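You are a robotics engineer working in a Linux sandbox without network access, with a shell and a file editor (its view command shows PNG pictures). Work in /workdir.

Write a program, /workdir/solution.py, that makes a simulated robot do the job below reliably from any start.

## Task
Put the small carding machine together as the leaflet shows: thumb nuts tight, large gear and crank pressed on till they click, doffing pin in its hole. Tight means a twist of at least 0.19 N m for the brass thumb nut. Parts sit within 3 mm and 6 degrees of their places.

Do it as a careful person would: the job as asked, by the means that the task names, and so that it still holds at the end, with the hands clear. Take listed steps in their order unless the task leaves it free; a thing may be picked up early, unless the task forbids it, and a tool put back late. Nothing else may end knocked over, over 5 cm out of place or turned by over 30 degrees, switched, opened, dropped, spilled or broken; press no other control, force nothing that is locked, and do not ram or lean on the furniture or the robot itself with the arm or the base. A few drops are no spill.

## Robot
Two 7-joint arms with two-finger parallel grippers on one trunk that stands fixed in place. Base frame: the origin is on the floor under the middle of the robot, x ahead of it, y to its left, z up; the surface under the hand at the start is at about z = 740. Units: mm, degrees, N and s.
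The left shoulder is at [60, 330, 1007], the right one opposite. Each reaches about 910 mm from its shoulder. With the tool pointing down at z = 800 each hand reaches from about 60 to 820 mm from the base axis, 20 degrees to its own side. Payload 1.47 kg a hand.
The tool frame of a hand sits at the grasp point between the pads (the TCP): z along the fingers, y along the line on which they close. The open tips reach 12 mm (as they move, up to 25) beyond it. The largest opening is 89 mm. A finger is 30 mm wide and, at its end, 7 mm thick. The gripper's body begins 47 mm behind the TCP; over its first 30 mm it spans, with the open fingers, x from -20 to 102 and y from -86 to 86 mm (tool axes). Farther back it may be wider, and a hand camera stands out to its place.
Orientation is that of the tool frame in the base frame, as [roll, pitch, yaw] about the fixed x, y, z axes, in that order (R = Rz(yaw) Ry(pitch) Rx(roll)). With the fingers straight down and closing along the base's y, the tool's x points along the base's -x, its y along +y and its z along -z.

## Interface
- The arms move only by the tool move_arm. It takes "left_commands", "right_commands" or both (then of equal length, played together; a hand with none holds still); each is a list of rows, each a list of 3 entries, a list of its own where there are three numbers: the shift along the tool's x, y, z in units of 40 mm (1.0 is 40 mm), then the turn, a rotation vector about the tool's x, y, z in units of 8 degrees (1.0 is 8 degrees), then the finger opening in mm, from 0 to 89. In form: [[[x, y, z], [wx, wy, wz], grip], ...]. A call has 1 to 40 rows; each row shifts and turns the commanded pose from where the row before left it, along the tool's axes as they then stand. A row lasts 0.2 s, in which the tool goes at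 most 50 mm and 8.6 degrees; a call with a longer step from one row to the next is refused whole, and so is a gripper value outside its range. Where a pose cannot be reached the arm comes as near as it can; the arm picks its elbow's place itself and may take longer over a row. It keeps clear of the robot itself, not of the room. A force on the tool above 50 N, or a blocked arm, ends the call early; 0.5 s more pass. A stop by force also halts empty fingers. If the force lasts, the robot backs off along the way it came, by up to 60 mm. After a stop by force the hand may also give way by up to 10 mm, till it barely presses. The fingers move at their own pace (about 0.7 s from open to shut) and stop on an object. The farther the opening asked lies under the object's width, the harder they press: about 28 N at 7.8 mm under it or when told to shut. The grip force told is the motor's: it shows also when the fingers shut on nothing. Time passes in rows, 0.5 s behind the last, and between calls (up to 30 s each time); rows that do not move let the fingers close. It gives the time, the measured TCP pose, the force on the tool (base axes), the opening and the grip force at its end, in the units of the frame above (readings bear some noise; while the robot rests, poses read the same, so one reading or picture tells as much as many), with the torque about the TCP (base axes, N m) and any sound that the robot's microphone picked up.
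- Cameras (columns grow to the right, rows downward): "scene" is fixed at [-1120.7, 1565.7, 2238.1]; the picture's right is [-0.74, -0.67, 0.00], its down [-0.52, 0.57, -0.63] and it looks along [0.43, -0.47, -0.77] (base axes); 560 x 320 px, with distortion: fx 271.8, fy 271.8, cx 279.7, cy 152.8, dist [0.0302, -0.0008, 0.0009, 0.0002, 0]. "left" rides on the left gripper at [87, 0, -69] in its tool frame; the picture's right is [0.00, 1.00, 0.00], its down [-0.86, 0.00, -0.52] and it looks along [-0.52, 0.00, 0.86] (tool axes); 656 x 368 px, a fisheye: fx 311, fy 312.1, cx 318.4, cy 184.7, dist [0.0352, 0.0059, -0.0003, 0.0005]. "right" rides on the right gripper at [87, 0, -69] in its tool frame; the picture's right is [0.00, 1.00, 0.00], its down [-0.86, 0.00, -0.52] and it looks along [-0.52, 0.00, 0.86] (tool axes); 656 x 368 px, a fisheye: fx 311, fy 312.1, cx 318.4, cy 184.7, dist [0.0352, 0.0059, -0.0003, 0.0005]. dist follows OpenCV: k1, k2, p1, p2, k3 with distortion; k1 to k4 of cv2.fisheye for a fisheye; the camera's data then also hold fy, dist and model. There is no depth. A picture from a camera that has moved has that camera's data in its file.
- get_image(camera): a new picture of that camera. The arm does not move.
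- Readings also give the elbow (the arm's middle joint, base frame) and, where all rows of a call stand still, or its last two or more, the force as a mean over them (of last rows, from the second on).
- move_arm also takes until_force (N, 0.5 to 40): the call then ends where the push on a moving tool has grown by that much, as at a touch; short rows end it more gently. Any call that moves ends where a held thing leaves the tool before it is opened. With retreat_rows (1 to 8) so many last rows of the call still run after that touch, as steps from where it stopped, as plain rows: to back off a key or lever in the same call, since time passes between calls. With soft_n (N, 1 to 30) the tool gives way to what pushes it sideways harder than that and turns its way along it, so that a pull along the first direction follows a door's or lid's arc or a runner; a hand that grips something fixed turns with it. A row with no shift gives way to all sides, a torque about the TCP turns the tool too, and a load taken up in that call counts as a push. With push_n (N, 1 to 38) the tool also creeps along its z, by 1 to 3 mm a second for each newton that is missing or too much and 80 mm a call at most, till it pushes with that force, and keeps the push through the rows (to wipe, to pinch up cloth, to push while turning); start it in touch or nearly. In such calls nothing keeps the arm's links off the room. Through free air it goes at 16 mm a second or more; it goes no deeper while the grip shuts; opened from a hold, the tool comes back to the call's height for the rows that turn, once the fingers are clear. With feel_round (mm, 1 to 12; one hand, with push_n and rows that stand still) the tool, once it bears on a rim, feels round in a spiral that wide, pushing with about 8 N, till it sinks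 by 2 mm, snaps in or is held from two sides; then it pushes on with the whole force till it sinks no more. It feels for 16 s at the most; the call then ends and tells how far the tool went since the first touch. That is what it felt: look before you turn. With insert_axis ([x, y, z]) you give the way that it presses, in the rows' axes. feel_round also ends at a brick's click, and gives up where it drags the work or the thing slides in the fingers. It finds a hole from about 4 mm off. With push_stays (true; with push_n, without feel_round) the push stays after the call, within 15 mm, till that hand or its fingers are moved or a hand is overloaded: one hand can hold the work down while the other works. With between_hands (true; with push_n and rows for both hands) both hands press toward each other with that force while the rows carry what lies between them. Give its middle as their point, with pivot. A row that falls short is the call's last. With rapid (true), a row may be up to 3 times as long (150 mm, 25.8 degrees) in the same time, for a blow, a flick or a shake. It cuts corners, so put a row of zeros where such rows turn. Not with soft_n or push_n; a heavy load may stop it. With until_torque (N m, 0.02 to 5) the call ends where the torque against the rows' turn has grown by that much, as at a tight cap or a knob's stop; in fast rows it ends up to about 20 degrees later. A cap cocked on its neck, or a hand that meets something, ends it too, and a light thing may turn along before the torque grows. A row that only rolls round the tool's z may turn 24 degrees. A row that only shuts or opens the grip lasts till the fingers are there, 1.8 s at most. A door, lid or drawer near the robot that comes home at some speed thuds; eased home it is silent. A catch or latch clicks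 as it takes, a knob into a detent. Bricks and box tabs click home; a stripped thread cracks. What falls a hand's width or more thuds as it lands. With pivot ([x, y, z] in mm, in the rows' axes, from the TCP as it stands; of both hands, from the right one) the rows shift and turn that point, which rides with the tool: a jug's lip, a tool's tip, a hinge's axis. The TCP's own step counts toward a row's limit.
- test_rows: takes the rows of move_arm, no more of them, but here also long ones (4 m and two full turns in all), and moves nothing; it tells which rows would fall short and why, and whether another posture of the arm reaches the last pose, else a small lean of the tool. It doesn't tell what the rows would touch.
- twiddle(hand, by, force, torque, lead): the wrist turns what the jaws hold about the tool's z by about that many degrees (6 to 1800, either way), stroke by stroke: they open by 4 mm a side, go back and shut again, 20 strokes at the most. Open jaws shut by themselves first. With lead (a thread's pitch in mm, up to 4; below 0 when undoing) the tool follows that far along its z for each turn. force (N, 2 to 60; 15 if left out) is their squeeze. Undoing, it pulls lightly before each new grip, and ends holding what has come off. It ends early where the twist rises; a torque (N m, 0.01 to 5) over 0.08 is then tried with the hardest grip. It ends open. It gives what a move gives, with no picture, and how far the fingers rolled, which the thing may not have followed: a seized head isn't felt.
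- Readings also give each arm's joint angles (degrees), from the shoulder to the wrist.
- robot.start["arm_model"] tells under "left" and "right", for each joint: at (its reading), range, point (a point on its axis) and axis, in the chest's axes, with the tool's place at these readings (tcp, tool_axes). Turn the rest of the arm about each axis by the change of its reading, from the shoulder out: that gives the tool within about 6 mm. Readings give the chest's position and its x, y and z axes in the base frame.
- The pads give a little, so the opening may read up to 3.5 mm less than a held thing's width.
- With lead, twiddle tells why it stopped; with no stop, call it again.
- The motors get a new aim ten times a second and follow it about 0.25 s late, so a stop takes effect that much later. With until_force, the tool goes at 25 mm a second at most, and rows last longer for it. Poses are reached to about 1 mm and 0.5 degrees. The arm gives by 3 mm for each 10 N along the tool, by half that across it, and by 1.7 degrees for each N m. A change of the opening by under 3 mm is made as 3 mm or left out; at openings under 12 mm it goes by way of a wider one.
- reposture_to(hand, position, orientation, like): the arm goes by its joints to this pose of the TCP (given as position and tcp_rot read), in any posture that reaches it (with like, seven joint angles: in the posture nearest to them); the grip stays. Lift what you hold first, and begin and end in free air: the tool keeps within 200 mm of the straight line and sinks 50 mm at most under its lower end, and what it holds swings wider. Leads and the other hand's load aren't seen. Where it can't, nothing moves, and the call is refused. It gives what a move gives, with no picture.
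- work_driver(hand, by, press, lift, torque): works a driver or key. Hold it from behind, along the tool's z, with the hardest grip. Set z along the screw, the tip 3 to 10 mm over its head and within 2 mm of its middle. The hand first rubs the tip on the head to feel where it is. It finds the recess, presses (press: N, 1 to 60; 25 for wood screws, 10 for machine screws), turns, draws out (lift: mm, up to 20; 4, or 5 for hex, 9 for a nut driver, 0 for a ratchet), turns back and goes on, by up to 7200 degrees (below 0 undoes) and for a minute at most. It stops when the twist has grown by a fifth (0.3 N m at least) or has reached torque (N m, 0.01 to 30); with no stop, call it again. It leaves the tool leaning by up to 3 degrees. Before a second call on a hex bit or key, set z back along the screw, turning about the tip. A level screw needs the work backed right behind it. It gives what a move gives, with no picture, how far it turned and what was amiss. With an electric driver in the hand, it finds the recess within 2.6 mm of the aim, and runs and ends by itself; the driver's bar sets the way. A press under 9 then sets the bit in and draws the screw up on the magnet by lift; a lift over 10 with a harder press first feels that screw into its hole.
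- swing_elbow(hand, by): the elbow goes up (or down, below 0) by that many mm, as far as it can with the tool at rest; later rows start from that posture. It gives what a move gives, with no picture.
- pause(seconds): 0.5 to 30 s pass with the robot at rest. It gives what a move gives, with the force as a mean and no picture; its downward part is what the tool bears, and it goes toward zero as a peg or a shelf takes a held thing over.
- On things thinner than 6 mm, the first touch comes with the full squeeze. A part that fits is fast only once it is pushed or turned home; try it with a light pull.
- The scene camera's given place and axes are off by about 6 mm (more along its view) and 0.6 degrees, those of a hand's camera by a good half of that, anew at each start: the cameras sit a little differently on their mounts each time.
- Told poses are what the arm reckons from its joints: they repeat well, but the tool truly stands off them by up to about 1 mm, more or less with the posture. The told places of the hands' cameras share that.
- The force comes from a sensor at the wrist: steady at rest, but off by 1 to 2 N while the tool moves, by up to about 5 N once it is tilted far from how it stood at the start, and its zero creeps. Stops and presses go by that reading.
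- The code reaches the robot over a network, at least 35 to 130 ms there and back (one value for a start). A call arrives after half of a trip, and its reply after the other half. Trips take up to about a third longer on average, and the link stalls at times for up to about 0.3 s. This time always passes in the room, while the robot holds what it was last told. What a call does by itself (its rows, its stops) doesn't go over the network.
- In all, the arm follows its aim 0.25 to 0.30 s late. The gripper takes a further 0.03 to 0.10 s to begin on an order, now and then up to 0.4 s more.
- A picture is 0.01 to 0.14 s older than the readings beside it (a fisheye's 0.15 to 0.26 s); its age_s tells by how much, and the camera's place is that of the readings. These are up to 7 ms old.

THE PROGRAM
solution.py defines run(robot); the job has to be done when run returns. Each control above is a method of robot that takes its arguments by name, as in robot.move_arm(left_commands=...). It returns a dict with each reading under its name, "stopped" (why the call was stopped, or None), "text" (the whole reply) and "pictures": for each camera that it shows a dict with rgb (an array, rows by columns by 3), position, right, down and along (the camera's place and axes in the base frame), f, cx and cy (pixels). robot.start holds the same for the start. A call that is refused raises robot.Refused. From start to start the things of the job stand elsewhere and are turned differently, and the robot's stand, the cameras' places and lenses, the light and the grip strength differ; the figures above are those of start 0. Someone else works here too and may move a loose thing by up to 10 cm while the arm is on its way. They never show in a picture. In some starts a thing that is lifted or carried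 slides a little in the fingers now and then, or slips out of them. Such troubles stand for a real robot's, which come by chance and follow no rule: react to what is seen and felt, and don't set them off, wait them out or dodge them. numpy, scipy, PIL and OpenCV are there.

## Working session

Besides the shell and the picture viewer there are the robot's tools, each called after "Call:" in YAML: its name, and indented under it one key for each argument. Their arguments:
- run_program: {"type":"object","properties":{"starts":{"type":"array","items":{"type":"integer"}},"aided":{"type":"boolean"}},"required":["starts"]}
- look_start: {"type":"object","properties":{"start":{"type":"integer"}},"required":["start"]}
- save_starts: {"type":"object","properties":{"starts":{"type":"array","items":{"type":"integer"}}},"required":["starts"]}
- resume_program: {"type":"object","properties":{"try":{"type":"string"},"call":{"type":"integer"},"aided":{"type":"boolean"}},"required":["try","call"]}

Start 0 reads:
t: 0.0
left_position: [416.9, 200.5, 1085.3]
left_tcp_rot: [179.9, -0.1, -180.0]
left_ft_force: [0.0, 0.0, 0.0]
left_wrist_torque: [0.0, 0.0, 0.0]
left_width: 88.8
left_grip_force: 0.1
left_joint angles: [37.8, -19.7, -14.6, 116.6, -4.9, 82.6, -155.4]
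left_elbow: [28.0, 372.1, 1300.1]
right_position: [424.6, -184.5, 1051.4]
right_tcp_rot: [180.0, 0.1, -180.0]
right_ft_force: [0.0, 0.0, 0.0]
right_wrist_torque: [0.0, 0.0, 0.0]
right_width: 88.8
right_grip_force: 0.2
right_joint angles: [82.8, -28.5, -48.8, 119.4, -21.4, 80.9, -138.8]
right_elbow: [86.1, -444.1, 1281.0]
chest position: [0.2, -0.0, 1007.1]
chest axes: [[1.0, 0.0004, 0.0], [-0.0004, 1.0, 0.0], [0.0, 0.0, 1.0]]
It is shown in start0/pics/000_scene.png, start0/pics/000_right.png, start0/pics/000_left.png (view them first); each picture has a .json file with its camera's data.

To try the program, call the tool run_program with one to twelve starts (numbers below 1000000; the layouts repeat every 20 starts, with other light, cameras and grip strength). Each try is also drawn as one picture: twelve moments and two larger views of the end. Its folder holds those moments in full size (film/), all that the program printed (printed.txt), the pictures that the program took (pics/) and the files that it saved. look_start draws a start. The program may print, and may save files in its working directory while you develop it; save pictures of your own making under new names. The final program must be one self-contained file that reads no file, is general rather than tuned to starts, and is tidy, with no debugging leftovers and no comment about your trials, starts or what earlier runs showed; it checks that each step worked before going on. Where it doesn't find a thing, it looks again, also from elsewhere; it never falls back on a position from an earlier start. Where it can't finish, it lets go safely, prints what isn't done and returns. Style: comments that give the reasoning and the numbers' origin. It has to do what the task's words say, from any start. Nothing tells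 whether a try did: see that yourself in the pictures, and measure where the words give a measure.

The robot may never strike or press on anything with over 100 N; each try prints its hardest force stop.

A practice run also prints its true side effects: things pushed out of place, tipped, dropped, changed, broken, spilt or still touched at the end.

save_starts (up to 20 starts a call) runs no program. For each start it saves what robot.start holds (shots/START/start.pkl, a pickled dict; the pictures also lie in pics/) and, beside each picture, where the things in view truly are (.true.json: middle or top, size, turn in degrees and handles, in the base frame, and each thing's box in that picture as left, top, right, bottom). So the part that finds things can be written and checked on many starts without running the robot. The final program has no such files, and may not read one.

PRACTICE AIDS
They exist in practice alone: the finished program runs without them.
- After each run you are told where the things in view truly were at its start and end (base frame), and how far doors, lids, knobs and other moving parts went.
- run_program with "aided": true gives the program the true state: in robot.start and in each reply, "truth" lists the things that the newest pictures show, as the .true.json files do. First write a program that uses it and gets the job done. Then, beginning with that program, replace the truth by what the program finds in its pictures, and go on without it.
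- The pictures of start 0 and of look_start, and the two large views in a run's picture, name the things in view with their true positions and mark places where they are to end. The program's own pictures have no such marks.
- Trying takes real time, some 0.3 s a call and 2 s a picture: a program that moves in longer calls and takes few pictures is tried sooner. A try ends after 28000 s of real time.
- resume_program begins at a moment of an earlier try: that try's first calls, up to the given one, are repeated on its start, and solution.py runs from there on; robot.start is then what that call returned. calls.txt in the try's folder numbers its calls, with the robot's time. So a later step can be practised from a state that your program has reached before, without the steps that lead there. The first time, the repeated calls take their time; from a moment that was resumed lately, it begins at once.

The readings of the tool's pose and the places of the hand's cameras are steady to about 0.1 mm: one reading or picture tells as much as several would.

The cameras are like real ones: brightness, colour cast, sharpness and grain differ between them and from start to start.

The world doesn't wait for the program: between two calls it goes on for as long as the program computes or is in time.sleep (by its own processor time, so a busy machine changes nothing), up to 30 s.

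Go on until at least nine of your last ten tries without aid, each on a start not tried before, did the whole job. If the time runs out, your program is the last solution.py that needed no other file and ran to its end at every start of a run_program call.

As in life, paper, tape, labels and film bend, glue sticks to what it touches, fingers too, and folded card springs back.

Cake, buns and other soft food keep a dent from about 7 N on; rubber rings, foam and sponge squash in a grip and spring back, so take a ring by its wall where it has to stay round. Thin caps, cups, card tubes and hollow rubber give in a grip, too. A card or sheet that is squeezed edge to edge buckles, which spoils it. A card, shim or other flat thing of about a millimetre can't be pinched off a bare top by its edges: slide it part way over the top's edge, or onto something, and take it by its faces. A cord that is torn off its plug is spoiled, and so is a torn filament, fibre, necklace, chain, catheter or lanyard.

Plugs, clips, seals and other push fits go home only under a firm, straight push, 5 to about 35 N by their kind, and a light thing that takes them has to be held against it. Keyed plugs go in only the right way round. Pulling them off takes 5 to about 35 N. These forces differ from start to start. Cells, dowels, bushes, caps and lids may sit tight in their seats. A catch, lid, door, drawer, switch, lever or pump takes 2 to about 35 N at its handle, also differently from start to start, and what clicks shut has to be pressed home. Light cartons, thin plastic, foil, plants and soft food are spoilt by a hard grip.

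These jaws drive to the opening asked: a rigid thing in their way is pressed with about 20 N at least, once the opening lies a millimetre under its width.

```bash
cd /workdir; ls -laR . | head -50; cat start0/pics/*.json; nproc; free -g; python3 -c "import cv2, scipy, numpy; print(cv2.__version__, scipy.__version__, numpy.__version__)"
```

```text
.:
total 16
drwxr-xr-x  4 agent agent 4096 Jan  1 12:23 .
drwxr-xr-x 22 root  root  4096 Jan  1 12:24 ..
drwxr-xr-x  2 agent agent 4096 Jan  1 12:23 pics
drwxr-xr-x  3 agent agent 4096 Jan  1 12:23 start0

./pics:
total 8
drwxr-xr-x 2 agent agent 4096 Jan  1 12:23 .
drwxr-xr-x 4 agent agent 4096 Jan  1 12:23 ..

./start0:
total 12
drwxr-xr-x 3 agent agent 4096 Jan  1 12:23 .
drwxr-xr-x 4 agent agent 4096 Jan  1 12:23 ..
drwxr-xr-x 2 agent agent 4096 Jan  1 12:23 pics

./start0/pics:
total 1064
drwxr-xr-x 2 agent agent   4096 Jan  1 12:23 .
drwxr-xr-x 3 agent agent   4096 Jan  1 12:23 ..
-rw-r--r-- 1 agent agent    264 Jan  1  1970 000_left.json
-rw-r--r-- 1 agent agent 373981 Jan  1  1970 000_left.png
-rw-r--r-- 1 agent agent    269 Jan  1  1970 000_right.json
-rw-r--r-- 1 agent agent 384518 Jan  1  1970 000_right.png
-rw-r--r-- 1 agent agent    277 Jan  1  1970 000_scene.json
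-rw-r--r-- 1 agent agent 303603 Jan  1  1970 000_scene.png
{"position": [330.0, 200.7, 1154.6], "right": [0.003, 1.0, 0.001], "down": [0.856, -0.0031, 0.517], "along": [0.517, -0.0006, -0.856], "f": 311.0, "cx": 318.4, "cy": 184.7, "fy": 312.1, "dist": [0.0352, 0.0059, -0.0003, 0.0005], "model": "fisheye", "age_s": 0.242}{"position": [338.6, -184.1, 1121.9], "right": [0.0023, 1.0, -0.0003], "down": [0.855, -0.0018, 0.5186], "along": [0.5186, -0.0014, -0.855], "f": 311.0, "cx": 318.4, "cy": 184.7, "fy": 312.1, "dist": [0.0352, 0.0059, -0.0003, 0.0005], "model": "fisheye", "age_s": 0.18}{"position": [-1120.7, 1565.7, 2238.1], "right": [-0.7408, -0.6717, 0.0], "down": [-0.519, 0.5724, -0.6348], "along": [0.4264, -0.4703, -0.7727], "f": 271.8, "cx": 279.7, "cy": 152.8, "fy": 271.8, "dist": [0.0302, -0.0008, 0.0009, 0.0002, 0], "model": "radial", "age_s": 0.033}2
               total        used        free      shared  buff/cache   available
Mem:               3           0           3           0           0           3
Swap:              0           0           0
4.12.0 1.16.1 2.3.5
```

View /workdir/start0/pics/000_scene.png

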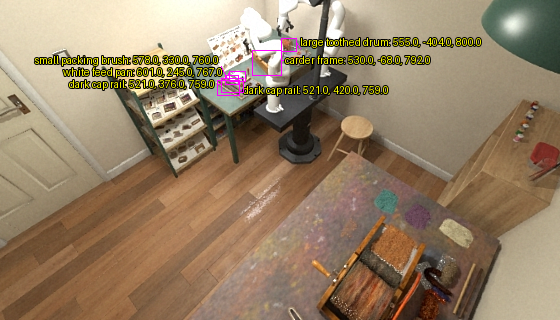

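View /workdir/start0/pics/000_right.png

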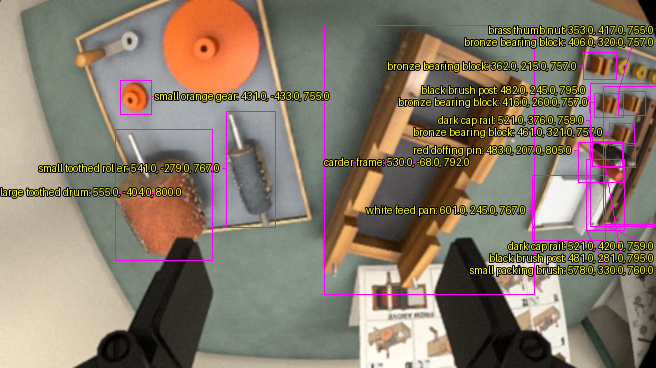

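View /workdir/start0/pics/000_left.png

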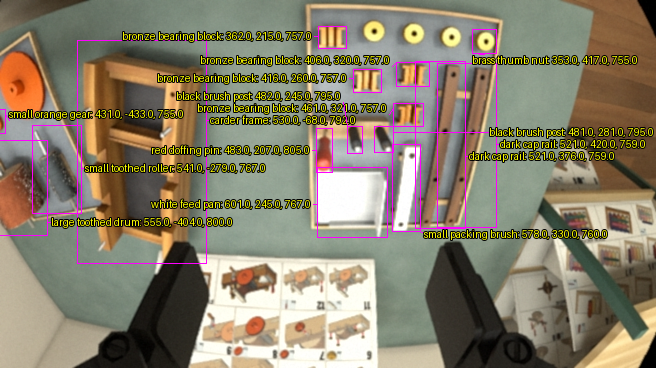

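Call:
save_starts:
  starts: [0,1,2,3,4,5,6,7,8,9,10,11,12,13,14,15,16,17,18,19]

```text
shots/0: start.pkl, pics/000_scene.true.json, pics/000_right.true.json, pics/000_left.true.json
shots/1: start.pkl, pics/000_scene.true.json, pics/000_right.true.json, pics/000_left.true.json
shots/2: start.pkl, pics/000_scene.true.json, pics/000_right.true.json, pics/000_left.true.json
shots/3: start.pkl, pics/000_scene.true.json, pics/000_right.true.json, pics/000_left.true.json
shots/4: start.pkl, pics/000_scene.true.json, pics/000_right.true.json, pics/000_left.true.json
shots/5: start.pkl, pics/000_scene.true.json, pics/000_right.true.json, pics/000_left.true.json
shots/6: start.pkl, pics/000_scene.true.json, pics/000_right.true.json, pics/000_left.true.json
shots/7: start.pkl, pics/000_scene.true.json, pics/000_right.true.json, pics/000_left.true.json
shots/8: start.pkl, pics/000_scene.true.json, pics/000_right.true.json, pics/000_left.true.json
shots/9: start.pkl, pics/000_scene.true.json, pics/000_right.true.json, pics/000_left.true.json
shots/10: start.pkl, pics/000_scene.true.json, pics/000_right.true.json, pics/000_left.true.json
shots/11: start.pkl, pics/000_scene.true.json, pics/000_right.true.json, pics/000_left.true.json
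shots/12: start.pkl, pics/000_scene.true.json, pics/000_right.true.json, pics/000_left.true.json
shots/13: start.pkl, pics/000_scene.true.json, pics/000_right.true.json, pics/000_left.true.json
shots/14: start.pkl, pics/000_scene.true.json, pics/000_right.true.json, pics/000_left.true.json
shots/15: start.pkl, pics/000_scene.true.json, pics/000_right.true.json, pics/000_left.true.json
shots/16: start.pkl, pics/000_scene.true.json, pics/000_right.true.json, pics/000_left.true.json
shots/17: start.pkl, pics/000_scene.true.json, pics/000_right.true.json, pics/000_left.true.json
shots/18: start.pkl, pics/000_scene.true.json, pics/000_right.true.json, pics/000_left.true.json
shots/19: start.pkl, pics/000_scene.true.json, pics/000_right.true.json, pics/000_left.true.json
```

Call:
look_start:
  start: 1

```text
t: 0.0
left_position: [352.9, 299.4, 1120.2]
left_tcp_rot: [180.0, 0.0, -180.0]
left_ft_force: [0.0, 0.0, 0.0]
left_wrist_torque: [0.0, 0.0, 0.0]
left_width: 88.8
left_grip_force: 0.0
left_joint angles: [69.4, -49.0, -35.5, 120.5, -26.5, 101.4, -141.3]
left_elbow: [20.9, 521.0, 1231.9]
right_position: [461.4, -37.2, 1115.1]
right_tcp_rot: [-180.0, 0.0, 180.0]
right_ft_force: [0.0, 0.0, 0.0]
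right_wrist_torque: [0.0, 0.0, 0.0]
right_width: 88.8
right_grip_force: 0.1
right_joint angles: [26.9, 4.7, 9.8, 87.0, -0.8, 88.3, -143.3]
right_elbow: [122.9, -288.2, 1295.1]
chest position: [0.0, -0.1, 1007.3]
chest axes: [[1.0, 0.0, 0.0], [0.0, 1.0, 0.0], [0.0, 0.0, 1.0]]
pictures: runs/002_start1/pics/000_scene.png, runs/002_start1/pics/000_right.png, runs/002_start1/pics/000_left.png
```

```bash
cd /workdir; ls shots/0 shots/0/pics; for c in scene right left; do echo $c; python3 -c "
import json
d=json.load(open('shots/0/pics/000_$c.true.json'))
for t in (d if isinstance(d,list) else d.items()): print(t)
"; done; python3 -c "
import pickle
d=pickle.load(open('shots/0/start.pkl','rb'))
for k,v in d.items():
    if k!='pictures': print(k, ':', v)
print({k:list(v.keys()) for k,v in d['pictures'].items()})
"
```

```text
shots/0:
pics
start.pkl

shots/0/pics:
000_left.json
000_left.png
000_left.true.json
000_right.json
000_right.png
000_right.true.json
000_scene.json
000_scene.png
000_scene.true.json
scene
('time_s', 0.0)
('things', [{'name': 'carder frame', 'centre': [530.0, -68.0, 792.0], 'size': [320.0, 140.0, 105.0], 'yaw': -17.0, 'tilt': 0, 'foot_top_z': [740.0, 845.0], 'box': [252, 50, 281, 75]}, {'name': 'bronze bearing block', 'centre': [461.0, 321.0, 757.0], 'size': [32.0, 25.0, 22.0], 'yaw': -90.0, 'tilt': 0, 'foot_top_z': [746.0, 768.0]}, {'name': 'bronze bearing block', 'centre': [416.0, 260.0, 757.0], 'size': [32.0, 25.0, 22.0], 'yaw': -90.0, 'tilt': 0, 'foot_top_z': [746.0, 768.0]}, {'name': 'bronze bearing block', 'centre': [406.0, 320.0, 757.0], 'size': [32.0, 25.0, 22.0], 'yaw': -90.0, 'tilt': 0, 'foot_top_z': [746.0, 768.0]}, {'name': 'bronze bearing block', 'centre': [362.0, 215.0, 757.0], 'size': [32.0, 25.0, 22.0], 'yaw': -90.0, 'tilt': 0, 'foot_top_z':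 [746.0, 768.0]}, {'name': 'white feed pan', 'centre': [601.0, 245.0, 767.0], 'size': [98.0, 102.0, 42.0], 'yaw': -90.0, 'tilt': 0, 'foot_top_z': [746.0, 788.0], 'box': [229, 71, 245, 81]}, {'name': 'small toothed roller', 'centre': [541.0, -279.0, 767.0], 'size': [43.0, 43.0, 172.0], 'yaw': -80.0, 'tilt': 90, 'foot_top_z': [746.0, 789.0]}, {'name': 'large toothed drum', 'centre': [555.0, -404.0, 800.0], 'size': [108.0, 107.0, 187.0], 'yaw': -80.0, 'tilt': 90, 'foot_top_z': [746.0, 853.0], 'box': [281, 38, 296, 51]}, {'name': 'dark cap rail', 'centre': [521.0, 420.0, 759.0], 'size': [262.0, 18.0, 12.0], 'yaw': 0.0, 'tilt': 0, 'foot_top_z': [753.0, 765.0], 'box': [217, 80, 239, 95]}, {'name': 'black brush post', 'centre': [481.0, 281.0, 795.0], 'size': [14.0, 14.0, 70.0], 'yaw': -90.0, 'tilt': 0, 'foot_top_z': [760.0, 830.0]}, {'name': 'dark cap rail', 'centre': [521.0, 376.0, 759.0], 'size': [262.0, 18.0, 12.0], 'yaw': 0.0, 'tilt': 0, 'foot_top_z': [753.0, 765.0], 'box': [221, 78, 243, 92]}, {'name': 'black brush post', 'centre': [482.0, 245.0, 795.0], 'size': [14.0, 14.0, 70.0], 'yaw': -90.0, 'tilt': 0, 'foot_top_z': [760.0, 830.0]}, {'name': 'small orange gear', 'centre': [431.0, -433.0, 755.0], 'size': [36.0, 36.0, 18.0], 'yaw': 179.0, 'tilt': 0, 'foot_top_z': [746.0, 764.0]}, {'name': 'small packing brush', 'centre': [578.0, 330.0, 760.0], 'size': [22.0, 148.0, 26.0], 'yaw': -90.0, 'tilt': 0, 'foot_top_z': [747.0, 773.0], 'box': [225, 75, 238, 84]}, {'name': 'red doffing pin', 'centre': [483.0, 207.0, 805.0], 'size': [19.0, 19.0, 118.0], 'yaw': -90.0, 'tilt': 3, 'foot_top_z': [745.0, 865.0]}, {'name': 'brass thumb nut', 'centre': [353.0, 417.0, 755.0], 'size': [26.0, 26.0, 18.0], 'yaw': -90.0, 'tilt': 0, 'foot_top_z': [746.0, 764.0]}])
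right
('time_s', 0.0)
('things', [{'name': 'carder frame', 'centre': [530.0, -68.0, 792.0], 'size': [320.0, 140.0, 105.0], 'yaw': -17.0, 'tilt': 0, 'foot_top_z': [740.0, 845.0], 'box': [324, 25, 534, 294]}, {'name': 'bronze bearing block', 'centre': [461.0, 321.0, 757.0], 'size': [32.0, 25.0, 22.0], 'yaw': -90.0, 'tilt': 0, 'foot_top_z': [746.0, 768.0], 'box': [609, 123, 634, 145]}, {'name': 'bronze bearing block', 'centre': [416.0, 260.0, 757.0], 'size': [32.0, 25.0, 22.0], 'yaw': -90.0, 'tilt': 0, 'foot_top_z': [746.0, 768.0], 'box': [594, 93, 623, 117]}, {'name': 'bronze bearing block', 'centre': [406.0, 320.0, 757.0], 'size': [32.0, 25.0, 22.0], 'yaw': -90.0, 'tilt': 0, 'foot_top_z': [746.0, 768.0], 'box': [618, 91, 645, 115]}, {'name': 'bronze bearing block', 'centre': [362.0, 215.0, 757.0], 'size': [32.0, 25.0, 22.0], 'yaw': -90.0, 'tilt': 0, 'foot_top_z': [746.0, 768.0], 'box': [583, 52, 616, 79]}, {'name': 'white feed pan', 'centre': [601.0, 245.0, 767.0], 'size': [98.0, 102.0, 42.0], 'yaw': -90.0, 'tilt': 0, 'foot_top_z': [746.0, 788.0], 'box': [532, 175, 605, 240]}, {'name': 'small toothed roller', 'centre': [541.0, -279.0, 767.0], 'size': [43.0, 43.0, 172.0], 'yaw': -80.0, 'tilt': 90, 'foot_top_z': [746.0, 789.0], 'box': [226, 111, 275, 227]}, {'name': 'large toothed drum', 'centre': [555.0, -404.0, 800.0], 'size': [108.0, 107.0, 187.0], 'yaw': -80.0, 'tilt': 90, 'foot_top_z': [746.0, 853.0], 'box': [115, 129, 212, 260]}, {'name': 'dark cap rail', 'centre': [521.0, 420.0, 759.0], 'size': [262.0, 18.0, 12.0], 'yaw': 0.0, 'tilt': 0, 'foot_top_z': [753.0, 765.0], 'box': [603, 86, 673, 224]}, {'name': 'black brush post', 'centre': [481.0, 281.0, 795.0], 'size': [14.0, 14.0, 70.0], 'yaw': -90.0, 'tilt': 0, 'foot_top_z': [760.0, 830.0], 'box': [605, 143, 635, 167]},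 {'name': 'dark cap rail', 'centre': [521.0, 376.0, 759.0], 'size': [262.0, 18.0, 12.0], 'yaw': 0.0, 'tilt': 0, 'foot_top_z': [753.0, 765.0], 'box': [590, 83, 661, 226]}, {'name': 'black brush post', 'centre': [482.0, 245.0, 795.0], 'size': [14.0, 14.0, 70.0], 'yaw': -90.0, 'tilt': 0, 'foot_top_z': [760.0, 830.0], 'box': [592, 141, 622, 166]}, {'name': 'small orange gear', 'centre': [431.0, -433.0, 755.0], 'size': [36.0, 36.0, 18.0], 'yaw': 179.0, 'tilt': 0, 'foot_top_z': [746.0, 764.0], 'box': [120, 80, 151, 114]}, {'name': 'small packing brush', 'centre': [578.0, 330.0, 760.0], 'size': [22.0, 148.0, 26.0], 'yaw': -90.0, 'tilt': 0, 'foot_top_z': [747.0, 773.0], 'box': [586, 159, 624, 230]}, {'name': 'red doffing pin', 'centre': [483.0, 207.0, 805.0], 'size': [19.0, 19.0, 118.0], 'yaw': -90.0, 'tilt': 3, 'foot_top_z': [745.0, 865.0], 'box': [578, 142, 623, 182]}, {'name': 'brass thumb nut', 'centre': [353.0, 417.0, 755.0], 'size': [26.0, 26.0, 18.0], 'yaw': -90.0, 'tilt': 0, 'foot_top_z': [746.0, 764.0], 'box': [659, 70, 677, 93]}])
left
('time_s', 0.0)
('things', [{'name': 'carder frame', 'centre': [530.0, -68.0, 792.0], 'size': [320.0, 140.0, 105.0], 'yaw': -17.0, 'tilt': 0, 'foot_top_z': [740.0, 845.0], 'box': [77, 40, 206, 263]}, {'name': 'bronze bearing block', 'centre': [461.0, 321.0, 757.0], 'size': [32.0, 25.0, 22.0], 'yaw': -90.0, 'tilt': 0, 'foot_top_z': [746.0, 768.0], 'box': [393, 103, 423, 126]}, {'name': 'bronze bearing block', 'centre': [416.0, 260.0, 757.0], 'size': [32.0, 25.0, 22.0], 'yaw': -90.0, 'tilt': 0, 'foot_top_z': [746.0, 768.0], 'box': [353, 69, 381, 92]}, {'name': 'bronze bearing block', 'centre': [406.0, 320.0, 757.0], 'size': [32.0, 25.0, 22.0], 'yaw': -90.0, 'tilt': 0, 'foot_top_z': [746.0, 768.0], 'box': [396, 62, 429, 86]}, {'name': 'bronze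 bearing block', 'centre': [362.0, 215.0, 757.0], 'size': [32.0, 25.0, 22.0], 'yaw': -90.0, 'tilt': 0, 'foot_top_z': [746.0, 768.0], 'box': [318, 26, 346, 48]}, {'name': 'white feed pan', 'centre': [601.0, 245.0, 767.0], 'size': [98.0, 102.0, 42.0], 'yaw': -90.0, 'tilt': 0, 'foot_top_z': [746.0, 788.0], 'box': [317, 167, 387, 237]}, {'name': 'small toothed roller', 'centre': [541.0, -279.0, 767.0], 'size': [43.0, 43.0, 172.0], 'yaw': -80.0, 'tilt': 90, 'foot_top_z': [746.0, 789.0], 'box': [32, 125, 81, 213]}, {'name': 'large toothed drum', 'centre': [555.0, -404.0, 800.0], 'size': [108.0, 107.0, 187.0], 'yaw': -80.0, 'tilt': 90, 'foot_top_z': [746.0, 853.0], 'box': [-18, 140, 47, 235]}, {'name': 'dark cap rail', 'centre': [521.0, 420.0, 759.0], 'size': [262.0, 18.0, 12.0], 'yaw': 0.0, 'tilt': 0, 'foot_top_z': [753.0, 765.0], 'box': [437, 63, 496, 227]}, {'name': 'black brush post', 'centre': [481.0, 281.0, 795.0], 'size': [14.0, 14.0, 70.0], 'yaw': -90.0, 'tilt': 0, 'foot_top_z': [760.0, 830.0], 'box': [374, 126, 393, 152]}, {'name': 'dark cap rail', 'centre': [521.0, 376.0, 759.0], 'size': [262.0, 18.0, 12.0], 'yaw': 0.0, 'tilt': 0, 'foot_top_z': [753.0, 765.0], 'box': [415, 61, 465, 228]}, {'name': 'black brush post', 'centre': [482.0, 245.0, 795.0], 'size': [14.0, 14.0, 70.0], 'yaw': -90.0, 'tilt': 0, 'foot_top_z': [760.0, 830.0], 'box': [347, 126, 362, 153]}, {'name': 'small orange gear', 'centre': [431.0, -433.0, 755.0], 'size': [36.0, 36.0, 18.0], 'yaw': 179.0, 'tilt': 0, 'foot_top_z': [746.0, 764.0], 'box': [-13, 109, 5, 133]}, {'name': 'small packing brush', 'centre': [578.0, 330.0, 760.0], 'size': [22.0, 148.0, 26.0], 'yaw': -90.0, 'tilt': 0, 'foot_top_z': [747.0, 773.0], 'box': [392, 144, 420, 231]}, {'name': 'red doffing pin', 'centre': [483.0, 207.0, 805.0],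 'size': [19.0, 19.0, 118.0], 'yaw': -90.0, 'tilt': 3, 'foot_top_z': [745.0, 865.0], 'box': [316, 128, 332, 172]}, {'name': 'brass thumb nut', 'centre': [353.0, 417.0, 755.0], 'size': [26.0, 26.0, 18.0], 'yaw': -90.0, 'tilt': 0, 'foot_top_z': [746.0, 764.0], 'box': [472, 29, 496, 53]}])
stopped : None
text : t: 0.0
left_position: [416.9, 200.5, 1085.3]
left_tcp_rot: [179.9, -0.1, -180.0]
left_ft_force: [0.0, 0.0, 0.0]
left_wrist_torque: [0.0, 0.0, 0.0]
left_width: 88.8
left_grip_force: 0.1
left_joint angles: [37.8, -19.7, -14.6, 116.6, -4.9, 82.6, -155.4]
left_elbow: [28.0, 372.1, 1300.1]
right_position: [424.6, -184.5, 1051.4]
right_tcp_rot: [180.0, 0.1, -180.0]
right_ft_force: [0.0, 0.0, 0.0]
right_wrist_torque: [0.0, 0.0, 0.0]
right_width: 88.8
right_grip_force: 0.2
right_joint angles: [82.8, -28.5, -48.8, 119.4, -21.4, 80.9, -138.8]
right_elbow: [86.1, -444.1, 1281.0]
chest position: [0.2, -0.0, 1007.1]
chest axes: [[1.0, 0.0004, 0.0], [-0.0004, 1.0, 0.0], [0.0, 0.0, 1.0]]
t : 0.0
left_position : [416.9, 200.5, 1085.3]
left_tcp_rot : [179.9, -0.1, -180.0]
left_ft_force : [0.0, 0.0, 0.0]
left_wrist_torque : [0.0, 0.0, 0.0]
left_width : 88.8
left_grip_force : 0.1
left_joint angles : [37.8, -19.7, -14.6, 116.6, -4.9, 82.6, -155.4]
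left_elbow : [28.0, 372.1, 1300.1]
right_position : [424.6, -184.5, 1051.4]
right_tcp_rot : [180.0, 0.1, -180.0]
right_ft_force : [0.0, 0.0, 0.0]
right_wrist_torque : [0.0, 0.0, 0.0]
right_width : 88.8
right_grip_force : 0.2
right_joint angles : [82.8, -28.5, -48.8, 119.4, -21.4, 80.9, -138.8]
right_elbow : [86.1, -444.1, 1281.0]
chest position : [0.2, -0.0, 1007.1]
chest axes : [[1.0, 0.0004, 0.0], [-0.0004, 1.0, 0.0], [0.0, 0.0, 1.0]]
arm_model : {'left': {'at': [37.76, -19.7, -14.56, 116.59, -4.92, 82.63, -155.39], 'range': [[-175.0, 175.0], [-116.0, 118.0], [-175.0, 175.0], [-3.0, 181.0], [-175.0, 175.0], [-95.0, 178.0], [-175.0, 175.0]], 'point': [[60.0, 330.0, 0.0], [60.0, 330.0, 0.0], [-18.1, 390.5, 275.8], [27.8, 371.6, 293.0], [348.3, 231.8, 325.2], [348.3, 231.8, 325.2], [417.3, 200.2, 228.0]], 'axis': [[0.0, 0.0, -1.0], [0.6124, 0.7906, 0.0], [0.2665, -0.2064, -0.9415], [0.4056, 0.9101, -0.0848], [-0.9012, 0.4136, 0.1296], [0.4172, 0.9088, 0.0003], [0.0011, -0.0009, 1.0]], 'slides': [False, False, False, False, False, False, False], 'tcp': [417.1, 200.3, 78.2], 'tool_axes': [[-1.0, 0.0008, 0.0011], [0.0008, 1.0, 0.0009], [-0.0011, 0.0009, -1.0]]}, 'right': {'at': [82.77, -28.53, -48.78, 119.41, -21.41, 80.93, -138.78], 'range': [[-175.0, 175.0], [-116.0, 118.0], [-175.0, 175.0], [-3.0, 181.0], [-175.0, 175.0], [-95.0, 178.0], [-175.0, 175.0]], 'point': [[60.0, -330.0, 0.0], [60.0, -330.0, 0.0], [42.4, -468.8, 257.4], [85.4, -443.7, 273.9], [367.0, -234.6, 291.4], [367.0, -234.6, 291.4], [424.3, -184.6, 194.4]], 'axis': [[0.0, 0.0, 1.0], [-0.992, 0.1259, 0.0], [-0.0601, -0.4739, 0.8785], [-0.5706, 0.7385, 0.3593], [0.743, 0.6505, -0.1572], [-0.6589, 0.7522, -0.0013], [0.0012, -0.0007, -1.0]], 'slides': [False, False, False, False, False, False, False], 'tcp': [424.4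, -184.7, 44.6], 'tool_axes': [[-1.0, 0.0002, -0.0012], [0.0002, 1.0, -0.0007], [0.0012, -0.0007, -1.0]]}}
{'scene': ['position', 'right', 'down', 'along', 'f', 'cx', 'cy', 'fy', 'dist', 'model', 'age_s', 'rgb'], 'right': ['position', 'right', 'down', 'along', 'f', 'cx', 'cy', 'fy', 'dist', 'model', 'age_s', 'rgb'], 'left': ['position', 'right', 'down', 'along', 'f', 'cx', 'cy', 'fy', 'dist', 'model', 'age_s', 'rgb']}
```

View /workdir/runs/002_start1/pics/000_right.png

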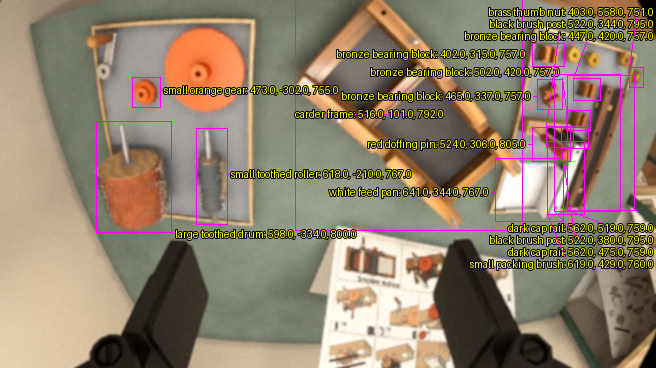

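View /workdir/runs/002_start1/pics/000_left.png

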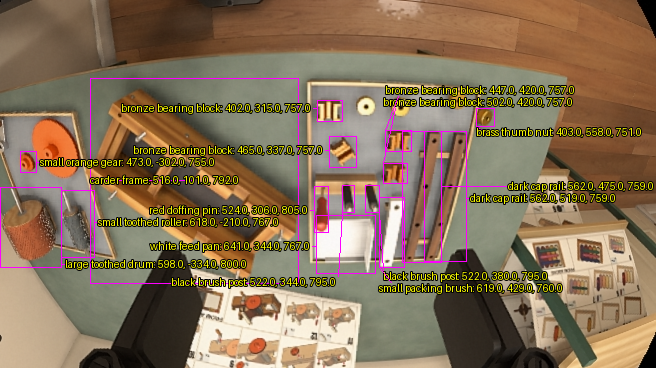

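```bash
cd /workdir; mkdir -p tmp; cat > tmp/mont.py <<'E'
import pickle, numpy as np, cv2, json
for g in range(5):
    rows=[]
    for s in range(g*4,g*4+4):
        d=pickle.load(open(f'shots/{s}/start.pkl','rb'))
        im=np.hstack([d['pictures']['right']['rgb'],d['pictures']['left']['rgb']])[:,:,::-1].copy()
        cv2.putText(im,str(s),(5,25),0,0.8,(255,255,0),2)
        rows.append(im)
    cv2.imwrite(f'tmp/m{g}.png',np.vstack(rows))
for s in range(20):
    T={}
    for c in ['scene','left','right']:
        for t in json.load(open(f'shots/{s}/pics/000_{c}.true.json'))['things']:
            T[(t['name'],tuple(t['centre']))]=t
    d=pickle.load(open(f'shots/{s}/start.pkl','rb'))
    print('==',s,d['left_position'],d['right_position'], d['chest position'])
    print('; '.join(f"{k[0].split()[-1]} {[int(x) for x in k[1]]} {int(t['yaw'])}/{t['tilt']}" for k,t in sorted(T.items())))
E
python3 tmp/mont.py
```

```text
== 0 [416.9, 200.5, 1085.3] [424.6, -184.5, 1051.4] [0.2, -0.0, 1007.1]
post [481, 281, 795] -90/0; post [482, 245, 795] -90/0; nut [353, 417, 755] -90/0; block [362, 215, 757] -90/0; block [406, 320, 757] -90/0; block [416, 260, 757] -90/0; block [461, 321, 757] -90/0; frame [530, -68, 792] -17/0; rail [521, 376, 759] 0/0; rail [521, 420, 759] 0/0; drum [555, -404, 800] -80/90; pin [483, 207, 805] -90/3; gear [431, -433, 755] 179/0; brush [578, 330, 760] -90/0; roller [541, -279, 767] -80/90; pan [601, 245, 767] -90/0
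== 1 [352.9, 299.4, 1120.2] [461.4, -37.2, 1115.1] [0.0, -0.1, 1007.3]
post [522, 344, 795] -90/0; post [522, 380, 795] -90/0; nut [403, 558, 751] -174/24; block [402, 315, 757] -90/0; block [447, 420, 757] -90/0; block [465, 337, 757] -144/0; block [502, 420, 757] -90/0; frame [516, 101, 792] 49/0; rail [562, 475, 759] 0/0; rail [562, 519, 759] 0/0; drum [598, -334, 800] -96/90; pin [524, 306, 805] -90/3; gear [473, -302, 755] 178/0; brush [619, 429, 760] -90/0; roller [618, -210, 767] -96/90; pan [641, 344, 767] -90/0
== 2 [410.7, 213.2, 1074.1] [369.0, -131.3, 1096.5] [0.1, 0.1, 1007.0]
post [520, 305, 795] -88/0; post [522, 269, 795] -88/0; nut [387, 437, 755] -88/0; block [403, 235, 757] -88/0; block [444, 342, 757] -88/0; block [474, 243, 757] 3/0; block [499, 344, 757] -88/0; frame [554, 4, 792] -34/0; rail [555, 445, 759] 2/0; rail [557, 401, 759] 2/0; drum [613, -377, 800] -83/90; pin [525, 231, 805] -88/3; gear [482, -404, 755] -123/0; brush [615, 357, 760] -88/0; roller [606, -252, 767] -83/90; pan [640, 273, 767] -88/0
== 3 [403.6, 225.8, 1060.0] [443.0, -132.4, 1013.9] [0.2, -0.1, 1007.2]
post [422, 244, 795] -90/0; post [422, 280, 795] -90/0; nut [278, 416, 755] -107/3; block [302, 215, 757] -90/0; block [347, 320, 757] -90/0; block [382, 272, 757] 22/0; block [402, 320, 757] -90/0; frame [434, 1, 792] -162/0; rail [528, 386, 758] 7/3; rail [534, 455, 746] 0/0; drum [507, -342, 800] -93/90; pin [424, 206, 805] -90/3; gear [371, -360, 755] -93/0; brush [519, 329, 760] -90/0; roller [521, -218, 767] -93/90; pan [541, 244, 767] -90/0
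== 4 [381.6, 87.8, 1073.5] [538.8, -355.0, 1016.5] [-0.0, 0.0, 1006.9]
post [554, 162, 795] -86/0; post [556, 126, 795] -86/0; nut [399, 295, 755] 45/4; block [476, 197, 757] -86/0; block [477, 154, 757] -180/0; block [497, 102, 757] -31/0; block [528, 218, 757] -169/0; frame [533, -184, 792] 7/0; rail [584, 304, 759] 4/0; rail [605, 271, 759] -177/0; drum [625, -558, 800] -94/90; pin [560, 89, 805] -86/3; gear [489, -573, 755] -94/0; brush [647, 217, 760] -86/0; roller [642, -434, 767] -94/90; pan [675, 134, 767] -86/0
== 5 [356.5, 295.9, 1115.7] [390.4, -29.4, 1047.6] [-0.1, -0.2, 1007.1]
post [472, 344, 795] -90/0; post [472, 380, 795] -90/0; nut [437, 418, 755] 87/0; block [355, 357, 757] 9/0; block [397, 420, 757] -90/0; block [407, 312, 757] 23/0; block [407, 360, 757] -90/0; frame [527, 85, 792] -89/0; rail [512, 475, 759] 0/0; rail [524, 528, 759] -6/0; drum [574, -304, 800] -79/90; pin [474, 306, 805] -90/4; gear [447, -354, 755] -79/0; brush [569, 429, 760] -90/0; roller [558, -180, 767] -79/90; pan [591, 344, 767] -90/0
== 6 [371.5, 124.5, 1084.3] [368.5, -132.8, 1101.4] [-0.1, 0.0, 1007.0]
post [471, 208, 795] -91/0; post [472, 244, 795] -91/0; nut [347, 383, 755] -91/0; block [351, 181, 757] -91/0; block [402, 258, 757] -50/0; block [434, 201, 757] 78/0; block [453, 284, 757] -91/0; frame [495, -63, 792] -179/0; rail [514, 338, 759] -1/0; rail [584, 376, 758] 179/3; drum [538, -452, 800] -107/90; pin [472, 170, 805] -91/3; gear [384, -450, 755] 89/0; brush [570, 290, 760] -91/0; roller [582, -335, 767] -107/90; pan [590, 205, 767] -91/0
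== 7 [458.0, 237.4, 1011.0] [445.1, -126.6, 1021.6] [-0.1, 0.1, 1007.0]
post [466, 278, 795] -90/0; post [466, 314, 795] -90/0; nut [338, 451, 755] -90/0; block [389, 366, 757] 52/0; block [401, 294, 757] -90/0; block [418, 243, 757] 1/0; block [446, 354, 757] -90/0; frame [482, 30, 792] -27/0; rail [506, 409, 759] 0/0; rail [506, 453, 759] 0/0; drum [526, -427, 800] -92/90; pin [467, 240, 805] -90/3; gear [401, -413, 755] 178/0; brush [563, 362, 760] -90/0; roller [539, -303, 767] -92/90; pan [585, 277, 767] -90/0
== 8 [399.6, 233.8, 1047.3] [375.9, -109.7, 1092.4] [-0.1, -0.1, 1007.0]
post [434, 314, 795] -89/0; post [434, 350, 795] -89/0; nut [348, 501, 755] 23/4; block [315, 284, 757] -89/0; block [359, 390, 757] -89/0; block [369, 330, 757] -89/0; block [414, 390, 757] -89/0; frame [463, 39, 792] -88/0; rail [473, 446, 759] 1/0; rail [510, 483, 759] 3/0; drum [515, -356, 800] -89/90; pin [437, 276, 805] -89/4; gear [378, -403, 755] -101/0; brush [530, 400, 760] -89/0; roller [520, -231, 767] -89/90; pan [553, 316, 767] -89/0
== 9 [443.1, 134.5, 1055.3] [410.3, -286.4, 1120.7] [-0.1, 0.0, 1007.0]
post [572, 144, 795] -90/0; post [572, 180, 795] -90/0; nut [444, 317, 755] -90/0; block [451, 145, 757] -173/0; block [497, 220, 757] -90/0; block [508, 126, 757] 163/0; block [552, 220, 757] -90/0; frame [604, -133, 792] -24/0; rail [612, 275, 759] 0/0; rail [612, 319, 759] 0/0; drum [652, -529, 800] -90/90; pin [574, 106, 805] -90/3; gear [508, -543, 755] 53/0; brush [669, 229, 760] -90/0; roller [660, -404, 767] -90/90; pan [691, 144, 767] -90/0
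== 10 [405.8, 221.5, 1077.8] [376.6, -108.0, 1112.9] [-0.1, 0.1, 1007.0]
post [472, 294, 795] -90/0; post [472, 330, 795] -90/0; nut [324, 509, 751] 42/44; block [352, 265, 757] -90/0; block [397, 370, 757] -90/0; block [407, 310, 757] -90/0; block [452, 370, 757] -90/0; frame [506, -7, 792] -170/0; rail [280, 268, 746] 91/180; rail [534, 457, 759] 20/0; drum [559, -381, 800] -95/90; pin [474, 256, 805] -90/3; gear [416, -349, 755] 87/0; brush [569, 379, 760] -90/0; roller [577, -257, 767] -95/90; pan [591, 294, 767] -90/0
== 11 [406.9, 220.9, 1100.6] [528.8, -75.1, 1114.2] [-0.1, 0.1, 1007.0]
post [472, 294, 795] -90/0; post [472, 330, 795] -90/0; nut [344, 467, 755] -90/0; block [342, 321, 757] 76/0; block [352, 265, 757] -90/0; block [395, 352, 757] -123/0; block [452, 370, 757] -90/0; frame [483, 39, 792] -45/0; rail [503, 499, 758] -8/25; rail [512, 425, 759] 0/0; drum [536, -337, 800] -91/90; pin [474, 256, 805] -90/3; gear [397, -382, 755] 82/0; brush [569, 379, 760] -90/0; roller [545, -212, 767] -91/90; pan [591, 294, 767] -90/0
== 12 [438.9, 146.6, 1060.7] [460.8, -338.9, 1064.5] [0.0, -0.1, 1007.1]
post [572, 144, 795] -90/0; post [572, 180, 795] -90/0; nut [433, 359, 752] 164/49; block [452, 115, 757] -90/0; block [497, 220, 757] -90/0; block [510, 130, 757] 162/0; block [552, 220, 757] -90/0; frame [576, -98, 792] 18/0; rail [612, 275, 759] 0/0; rail [612, 319, 759] 0/0; drum [658, -523, 800] -91/90; pin [574, 106, 805] -90/3; gear [523, -547, 755] -91/0; brush [669, 229, 760] -90/0; roller [666, -398, 767] -91/90; pan [691, 144, 767] -90/0
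== 13 [426.7, 179.0, 1045.7] [409.9, -215.3, 1076.5] [0.0, -0.1, 1007.1]
post [522, 194, 795] -90/0; post [522, 230, 795] -90/0; nut [460, 406, 751] -76/28; block [427, 165, 757] 165/0; block [447, 270, 757] -90/0; block [457, 210, 757] -90/0; block [502, 270, 757] -90/0; frame [543, 13, 792] 1/0; rail [562, 325, 759] 0/0; rail [562, 369, 759] 0/0; drum [604, -480, 800] -90/90; pin [524, 156, 805] -90/3; gear [469, -506, 755] -90/0; brush [619, 279, 760] -90/0; roller [610, -355, 767] -90/90; pan [641, 194, 767] -90/0
== 14 [437.1, 151.5, 1018.7] [365.4, -142.3, 1082.9] [-0.1, -0.1, 1007.0]
post [472, 244, 795] -90/0; post [472, 280, 795] -90/0; nut [301, 270, 751] -64/27; block [342, 422, 757] 12/0; block [362, 261, 757] -139/0; block [397, 320, 757] -90/0; block [424, 263, 757] -9/0; frame [495, -57, 792] -19/0; rail [512, 375, 759] 0/0; rail [512, 419, 759] 0/0; drum [570, -411, 800] -81/90; pin [474, 206, 805] -90/3; gear [425, -420, 755] -37/0; brush [569, 329, 760] -90/0; roller [558, -286, 767] -81/90; pan [591, 244, 767] -90/0
== 15 [421.5, 191.4, 1086.0] [431.6, -167.3, 1039.6] [-0.1, 0.1, 1006.9]
post [472, 294, 795] -90/0; post [472, 330, 795] -90/0; nut [344, 467, 755] -90/0; block [352, 265, 757] -90/0; block [397, 370, 757] -90/0; block [407, 310, 757] -90/0; block [452, 370, 757] -90/0; frame [478, -12, 792] -178/0; rail [512, 425, 759] 0/0; rail [512, 469, 759] 0/0; drum [529, -331, 800] -96/90; pin [474, 256, 805] -90/3; gear [393, -343, 755] -96/0; brush [569, 379, 760] -90/0; roller [549, -208, 767] -96/90; pan [591, 294, 767] -90/0
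== 16 [381.3, 90.7, 1077.5] [398.2, -237.2, 1098.2] [0.1, 0.1, 1007.0]
post [586, 159, 795] -89/0; post [586, 195, 795] -89/0; nut [462, 344, 755] 96/4; block [467, 128, 757] -89/0; block [510, 234, 757] -89/0; block [528, 150, 757] 84/0; block [565, 235, 757] -89/0; frame [590, -104, 792] -120/0; rail [624, 334, 759] 1/0; rail [625, 290, 759] 1/0; drum [688, -515, 800] -85/90; pin [589, 121, 805] -89/3; gear [543, -517, 755] -114/0; brush [682, 245, 760] -89/0; roller [685, -390, 767] -85/90; pan [705, 161, 767] -89/0
== 17 [484.3, 457.2, 1090.8] [450.5, -106.8, 1028.1] [0.1, -0.1, 1007.0]
post [472, 344, 795] -90/0; post [472, 380, 795] -90/0; nut [344, 517, 755] -90/0; block [352, 315, 757] -90/0; block [397, 420, 757] -90/0; block [407, 332, 757] -165/0; block [452, 420, 757] -90/0; frame [514, 83, 792] 10/0; rail [512, 475, 759] 0/0; rail [561, 553, 757] 14/16; drum [584, -310, 800] -92/90; pin [474, 306, 805] -90/3; gear [448, -330, 755] -92/0; brush [569, 429, 760] -90/0; roller [596, -185, 767] -92/90; pan [591, 344, 767] -90/0
== 18 [377.2, 105.1, 1101.4] [474.9, -391.6, 1038.6] [0.1, -0.0, 1007.2]
post [480, 151, 795] -89/0; post [480, 187, 795] -89/0; nut [349, 321, 755] -89/0; block [361, 119, 757] -89/0; block [404, 225, 757] -89/0; block [415, 165, 757] -89/0; block [460, 234, 757] -8/0; frame [504, -119, 792] 140/0; rail [516, 326, 759] 1/0; rail [517, 282, 759] 1/0; drum [552, -504, 800] -86/90; pin [483, 113, 805] -89/3; gear [420, -539, 755] -86/0; brush [575, 238, 760] -89/0; roller [549, -379, 767] -86/90; pan [599, 153, 767] -89/0
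== 19 [398.3, 356.2, 1050.8] [463.6, -2.1, 1082.6] [-0.2, 0.1, 1007.1]
post [415, 403, 795] -84/0; post [418, 368, 795] -84/0; nut [382, 336, 755] 13/0; block [302, 327, 757] -84/0; block [336, 436, 757] -84/0; block [352, 377, 757] -84/0; block [391, 441, 757] -84/0; frame [461, 130, 792] -161/0; rail [441, 546, 759] 6/0; rail [445, 502, 759] 6/0; drum [499, -308, 800] -101/90; pin [424, 330, 805] -85/3; gear [362, -307, 755] -101/0; brush [506, 462, 760] -84/0; roller [530, -186, 767] -101/90; pan [537, 379, 767] -84/0
```

View /workdir/tmp/m0.png

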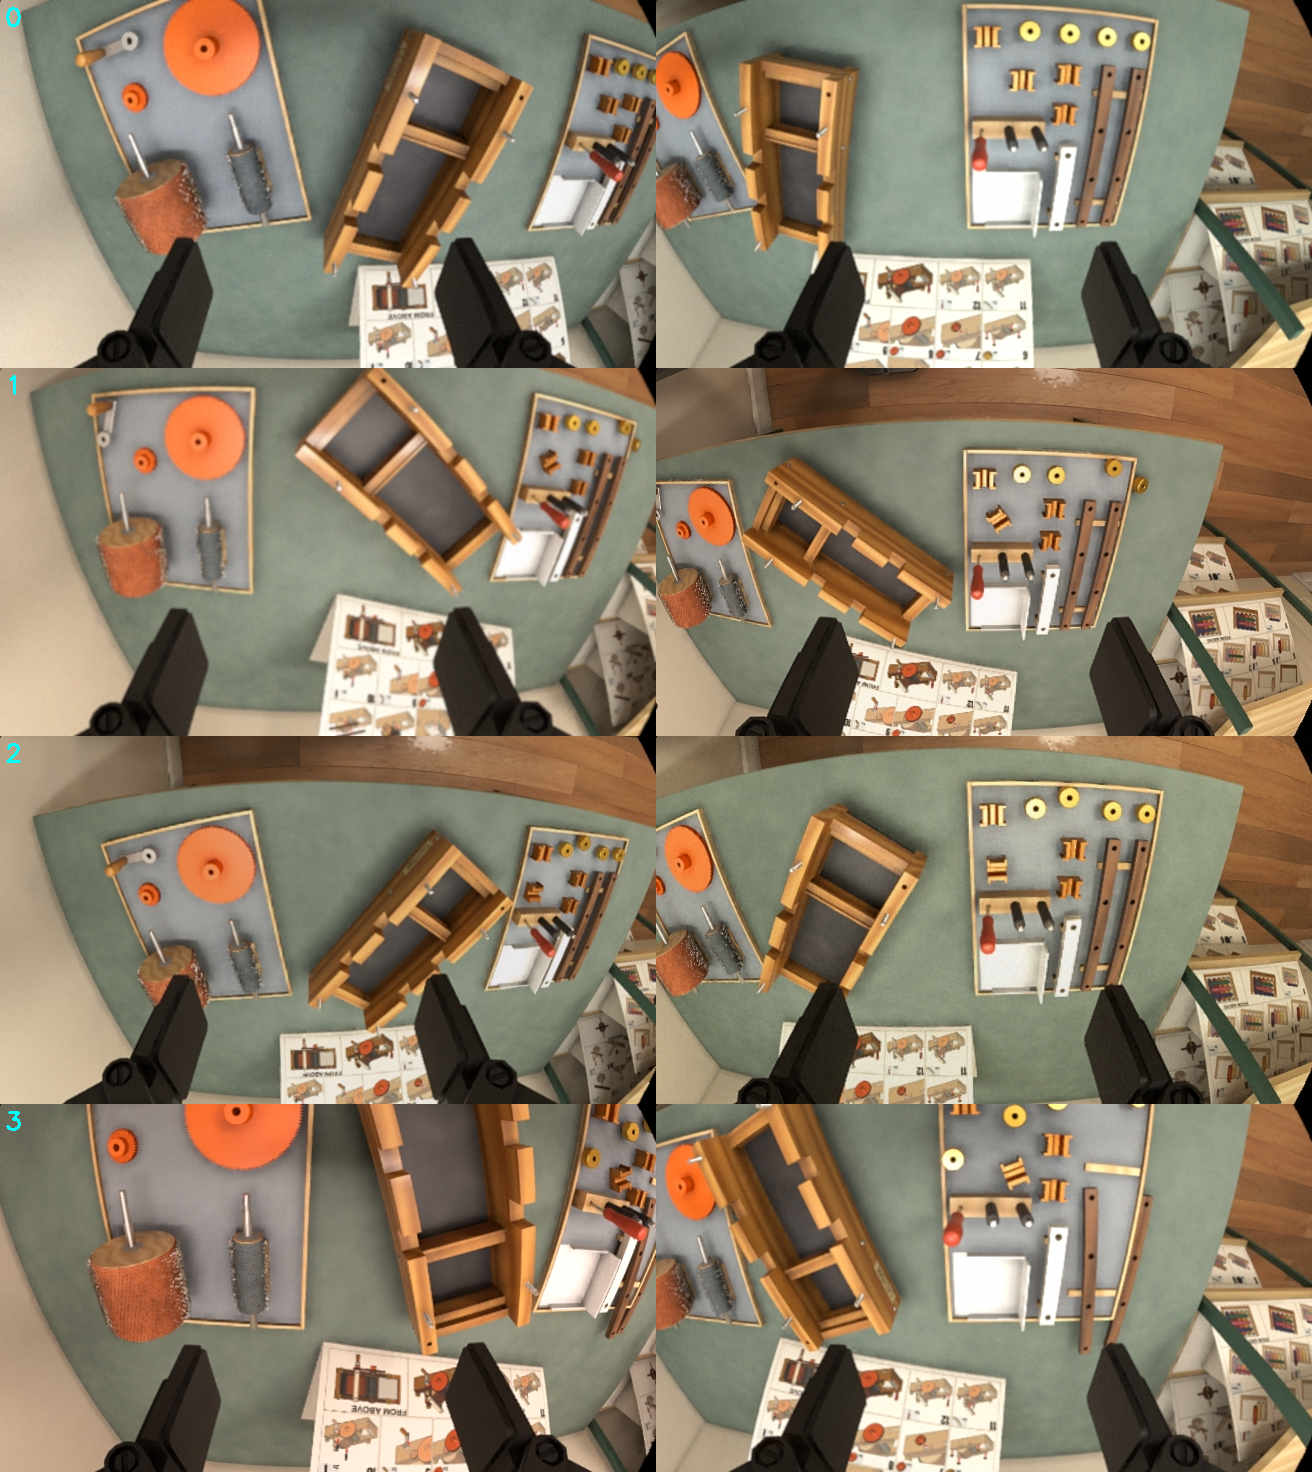

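```bash
cd /workdir; mkdir -p dev; cat > dev/base.py <<'E'
import numpy as np, cv2, json, pickle
from scipy.spatial.transform import Rotation as Rot
def rpy(a): return Rot.from_euler('xyz',a,degrees=True).as_matrix()
def Rz(a): return rpy([0,0,a])
def Ry(a): return rpy([0,a,0])
def Rx(a): return rpy([a,0,0])
DOWN=rpy([180,0,180])
class Bot:
    def __init__(s,robot):
        s.r=robot; s.last=robot.start; s.grip={'left':89,'right':89}
    def pose(s,h): return np.array(s.last[h+'_position'],float), rpy(s.last[h+'_tcp_rot'])
    def rows(s,h,p,R,grip=None,step=45,turn=8):
        p0,R0=s.pose(h); p=np.array(p,float)
        rv=Rot.from_matrix(R0.T@R).as_rotvec(degrees=True)
        n=int(max(1,np.ceil(np.linalg.norm(p-p0)/step),np.ceil(np.linalg.norm(rv)/turn)))
        g=s.grip[h] if grip is None else grip; s.grip[h]=g
        out=[]
        for i in range(n):
            Ri=R0@Rot.from_rotvec(rv*i/n,degrees=True).as_matrix()
            out.append([(Ri.T@(p-p0)/n/40).tolist(),(rv/n/8).tolist(),g])
        return out
    def go(s,h,p,R,grip=None,**k):
        rows=s.rows(h,p,R,grip)
        for i in range(0,len(rows),40):
            s.last=s.r.move_arm(**{h+'_commands':rows[i:i+40]},**k)
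        q,Q=s.pose(h)
        print(h,'go',np.round(p,1),'err',np.round(q-p,1),round(np.degrees(Rot.from_matrix(Q.T@R).magnitude()),1),s.last['stopped'],s.last[h+'_joint angles'],list(s.last.get('pictures',{}).keys()))
    def pic(s,h):
        r=s.r.get_image(camera=h); return r
E
cat > dev/e1.py <<'E'
def run(robot):
    b=Bot(robot)
    CAM=np.array([87,0,-69.]); AL=np.array([-.517,0,.856])
    def look(h,campos,pitch,yaw=0):
        R=Rz(yaw)@Ry(-pitch)@DOWN
        b.go(h,np.array(campos)-R@CAM,R)
        r=b.pic(h); return r
    b.go('left',[400,350,1085],DOWN)
    r=look('right',[560,-50,1050],30)
    print(b.last['text']); print(r['text']); print(r.keys())
    for y in (-130,-50,30,110):
        for x,z in ((640,1000),(640,930)):
            look('right',[x,y,z],35)
E
cat dev/base.py dev/e1.py > solution.py
```

```text
(no output)
```

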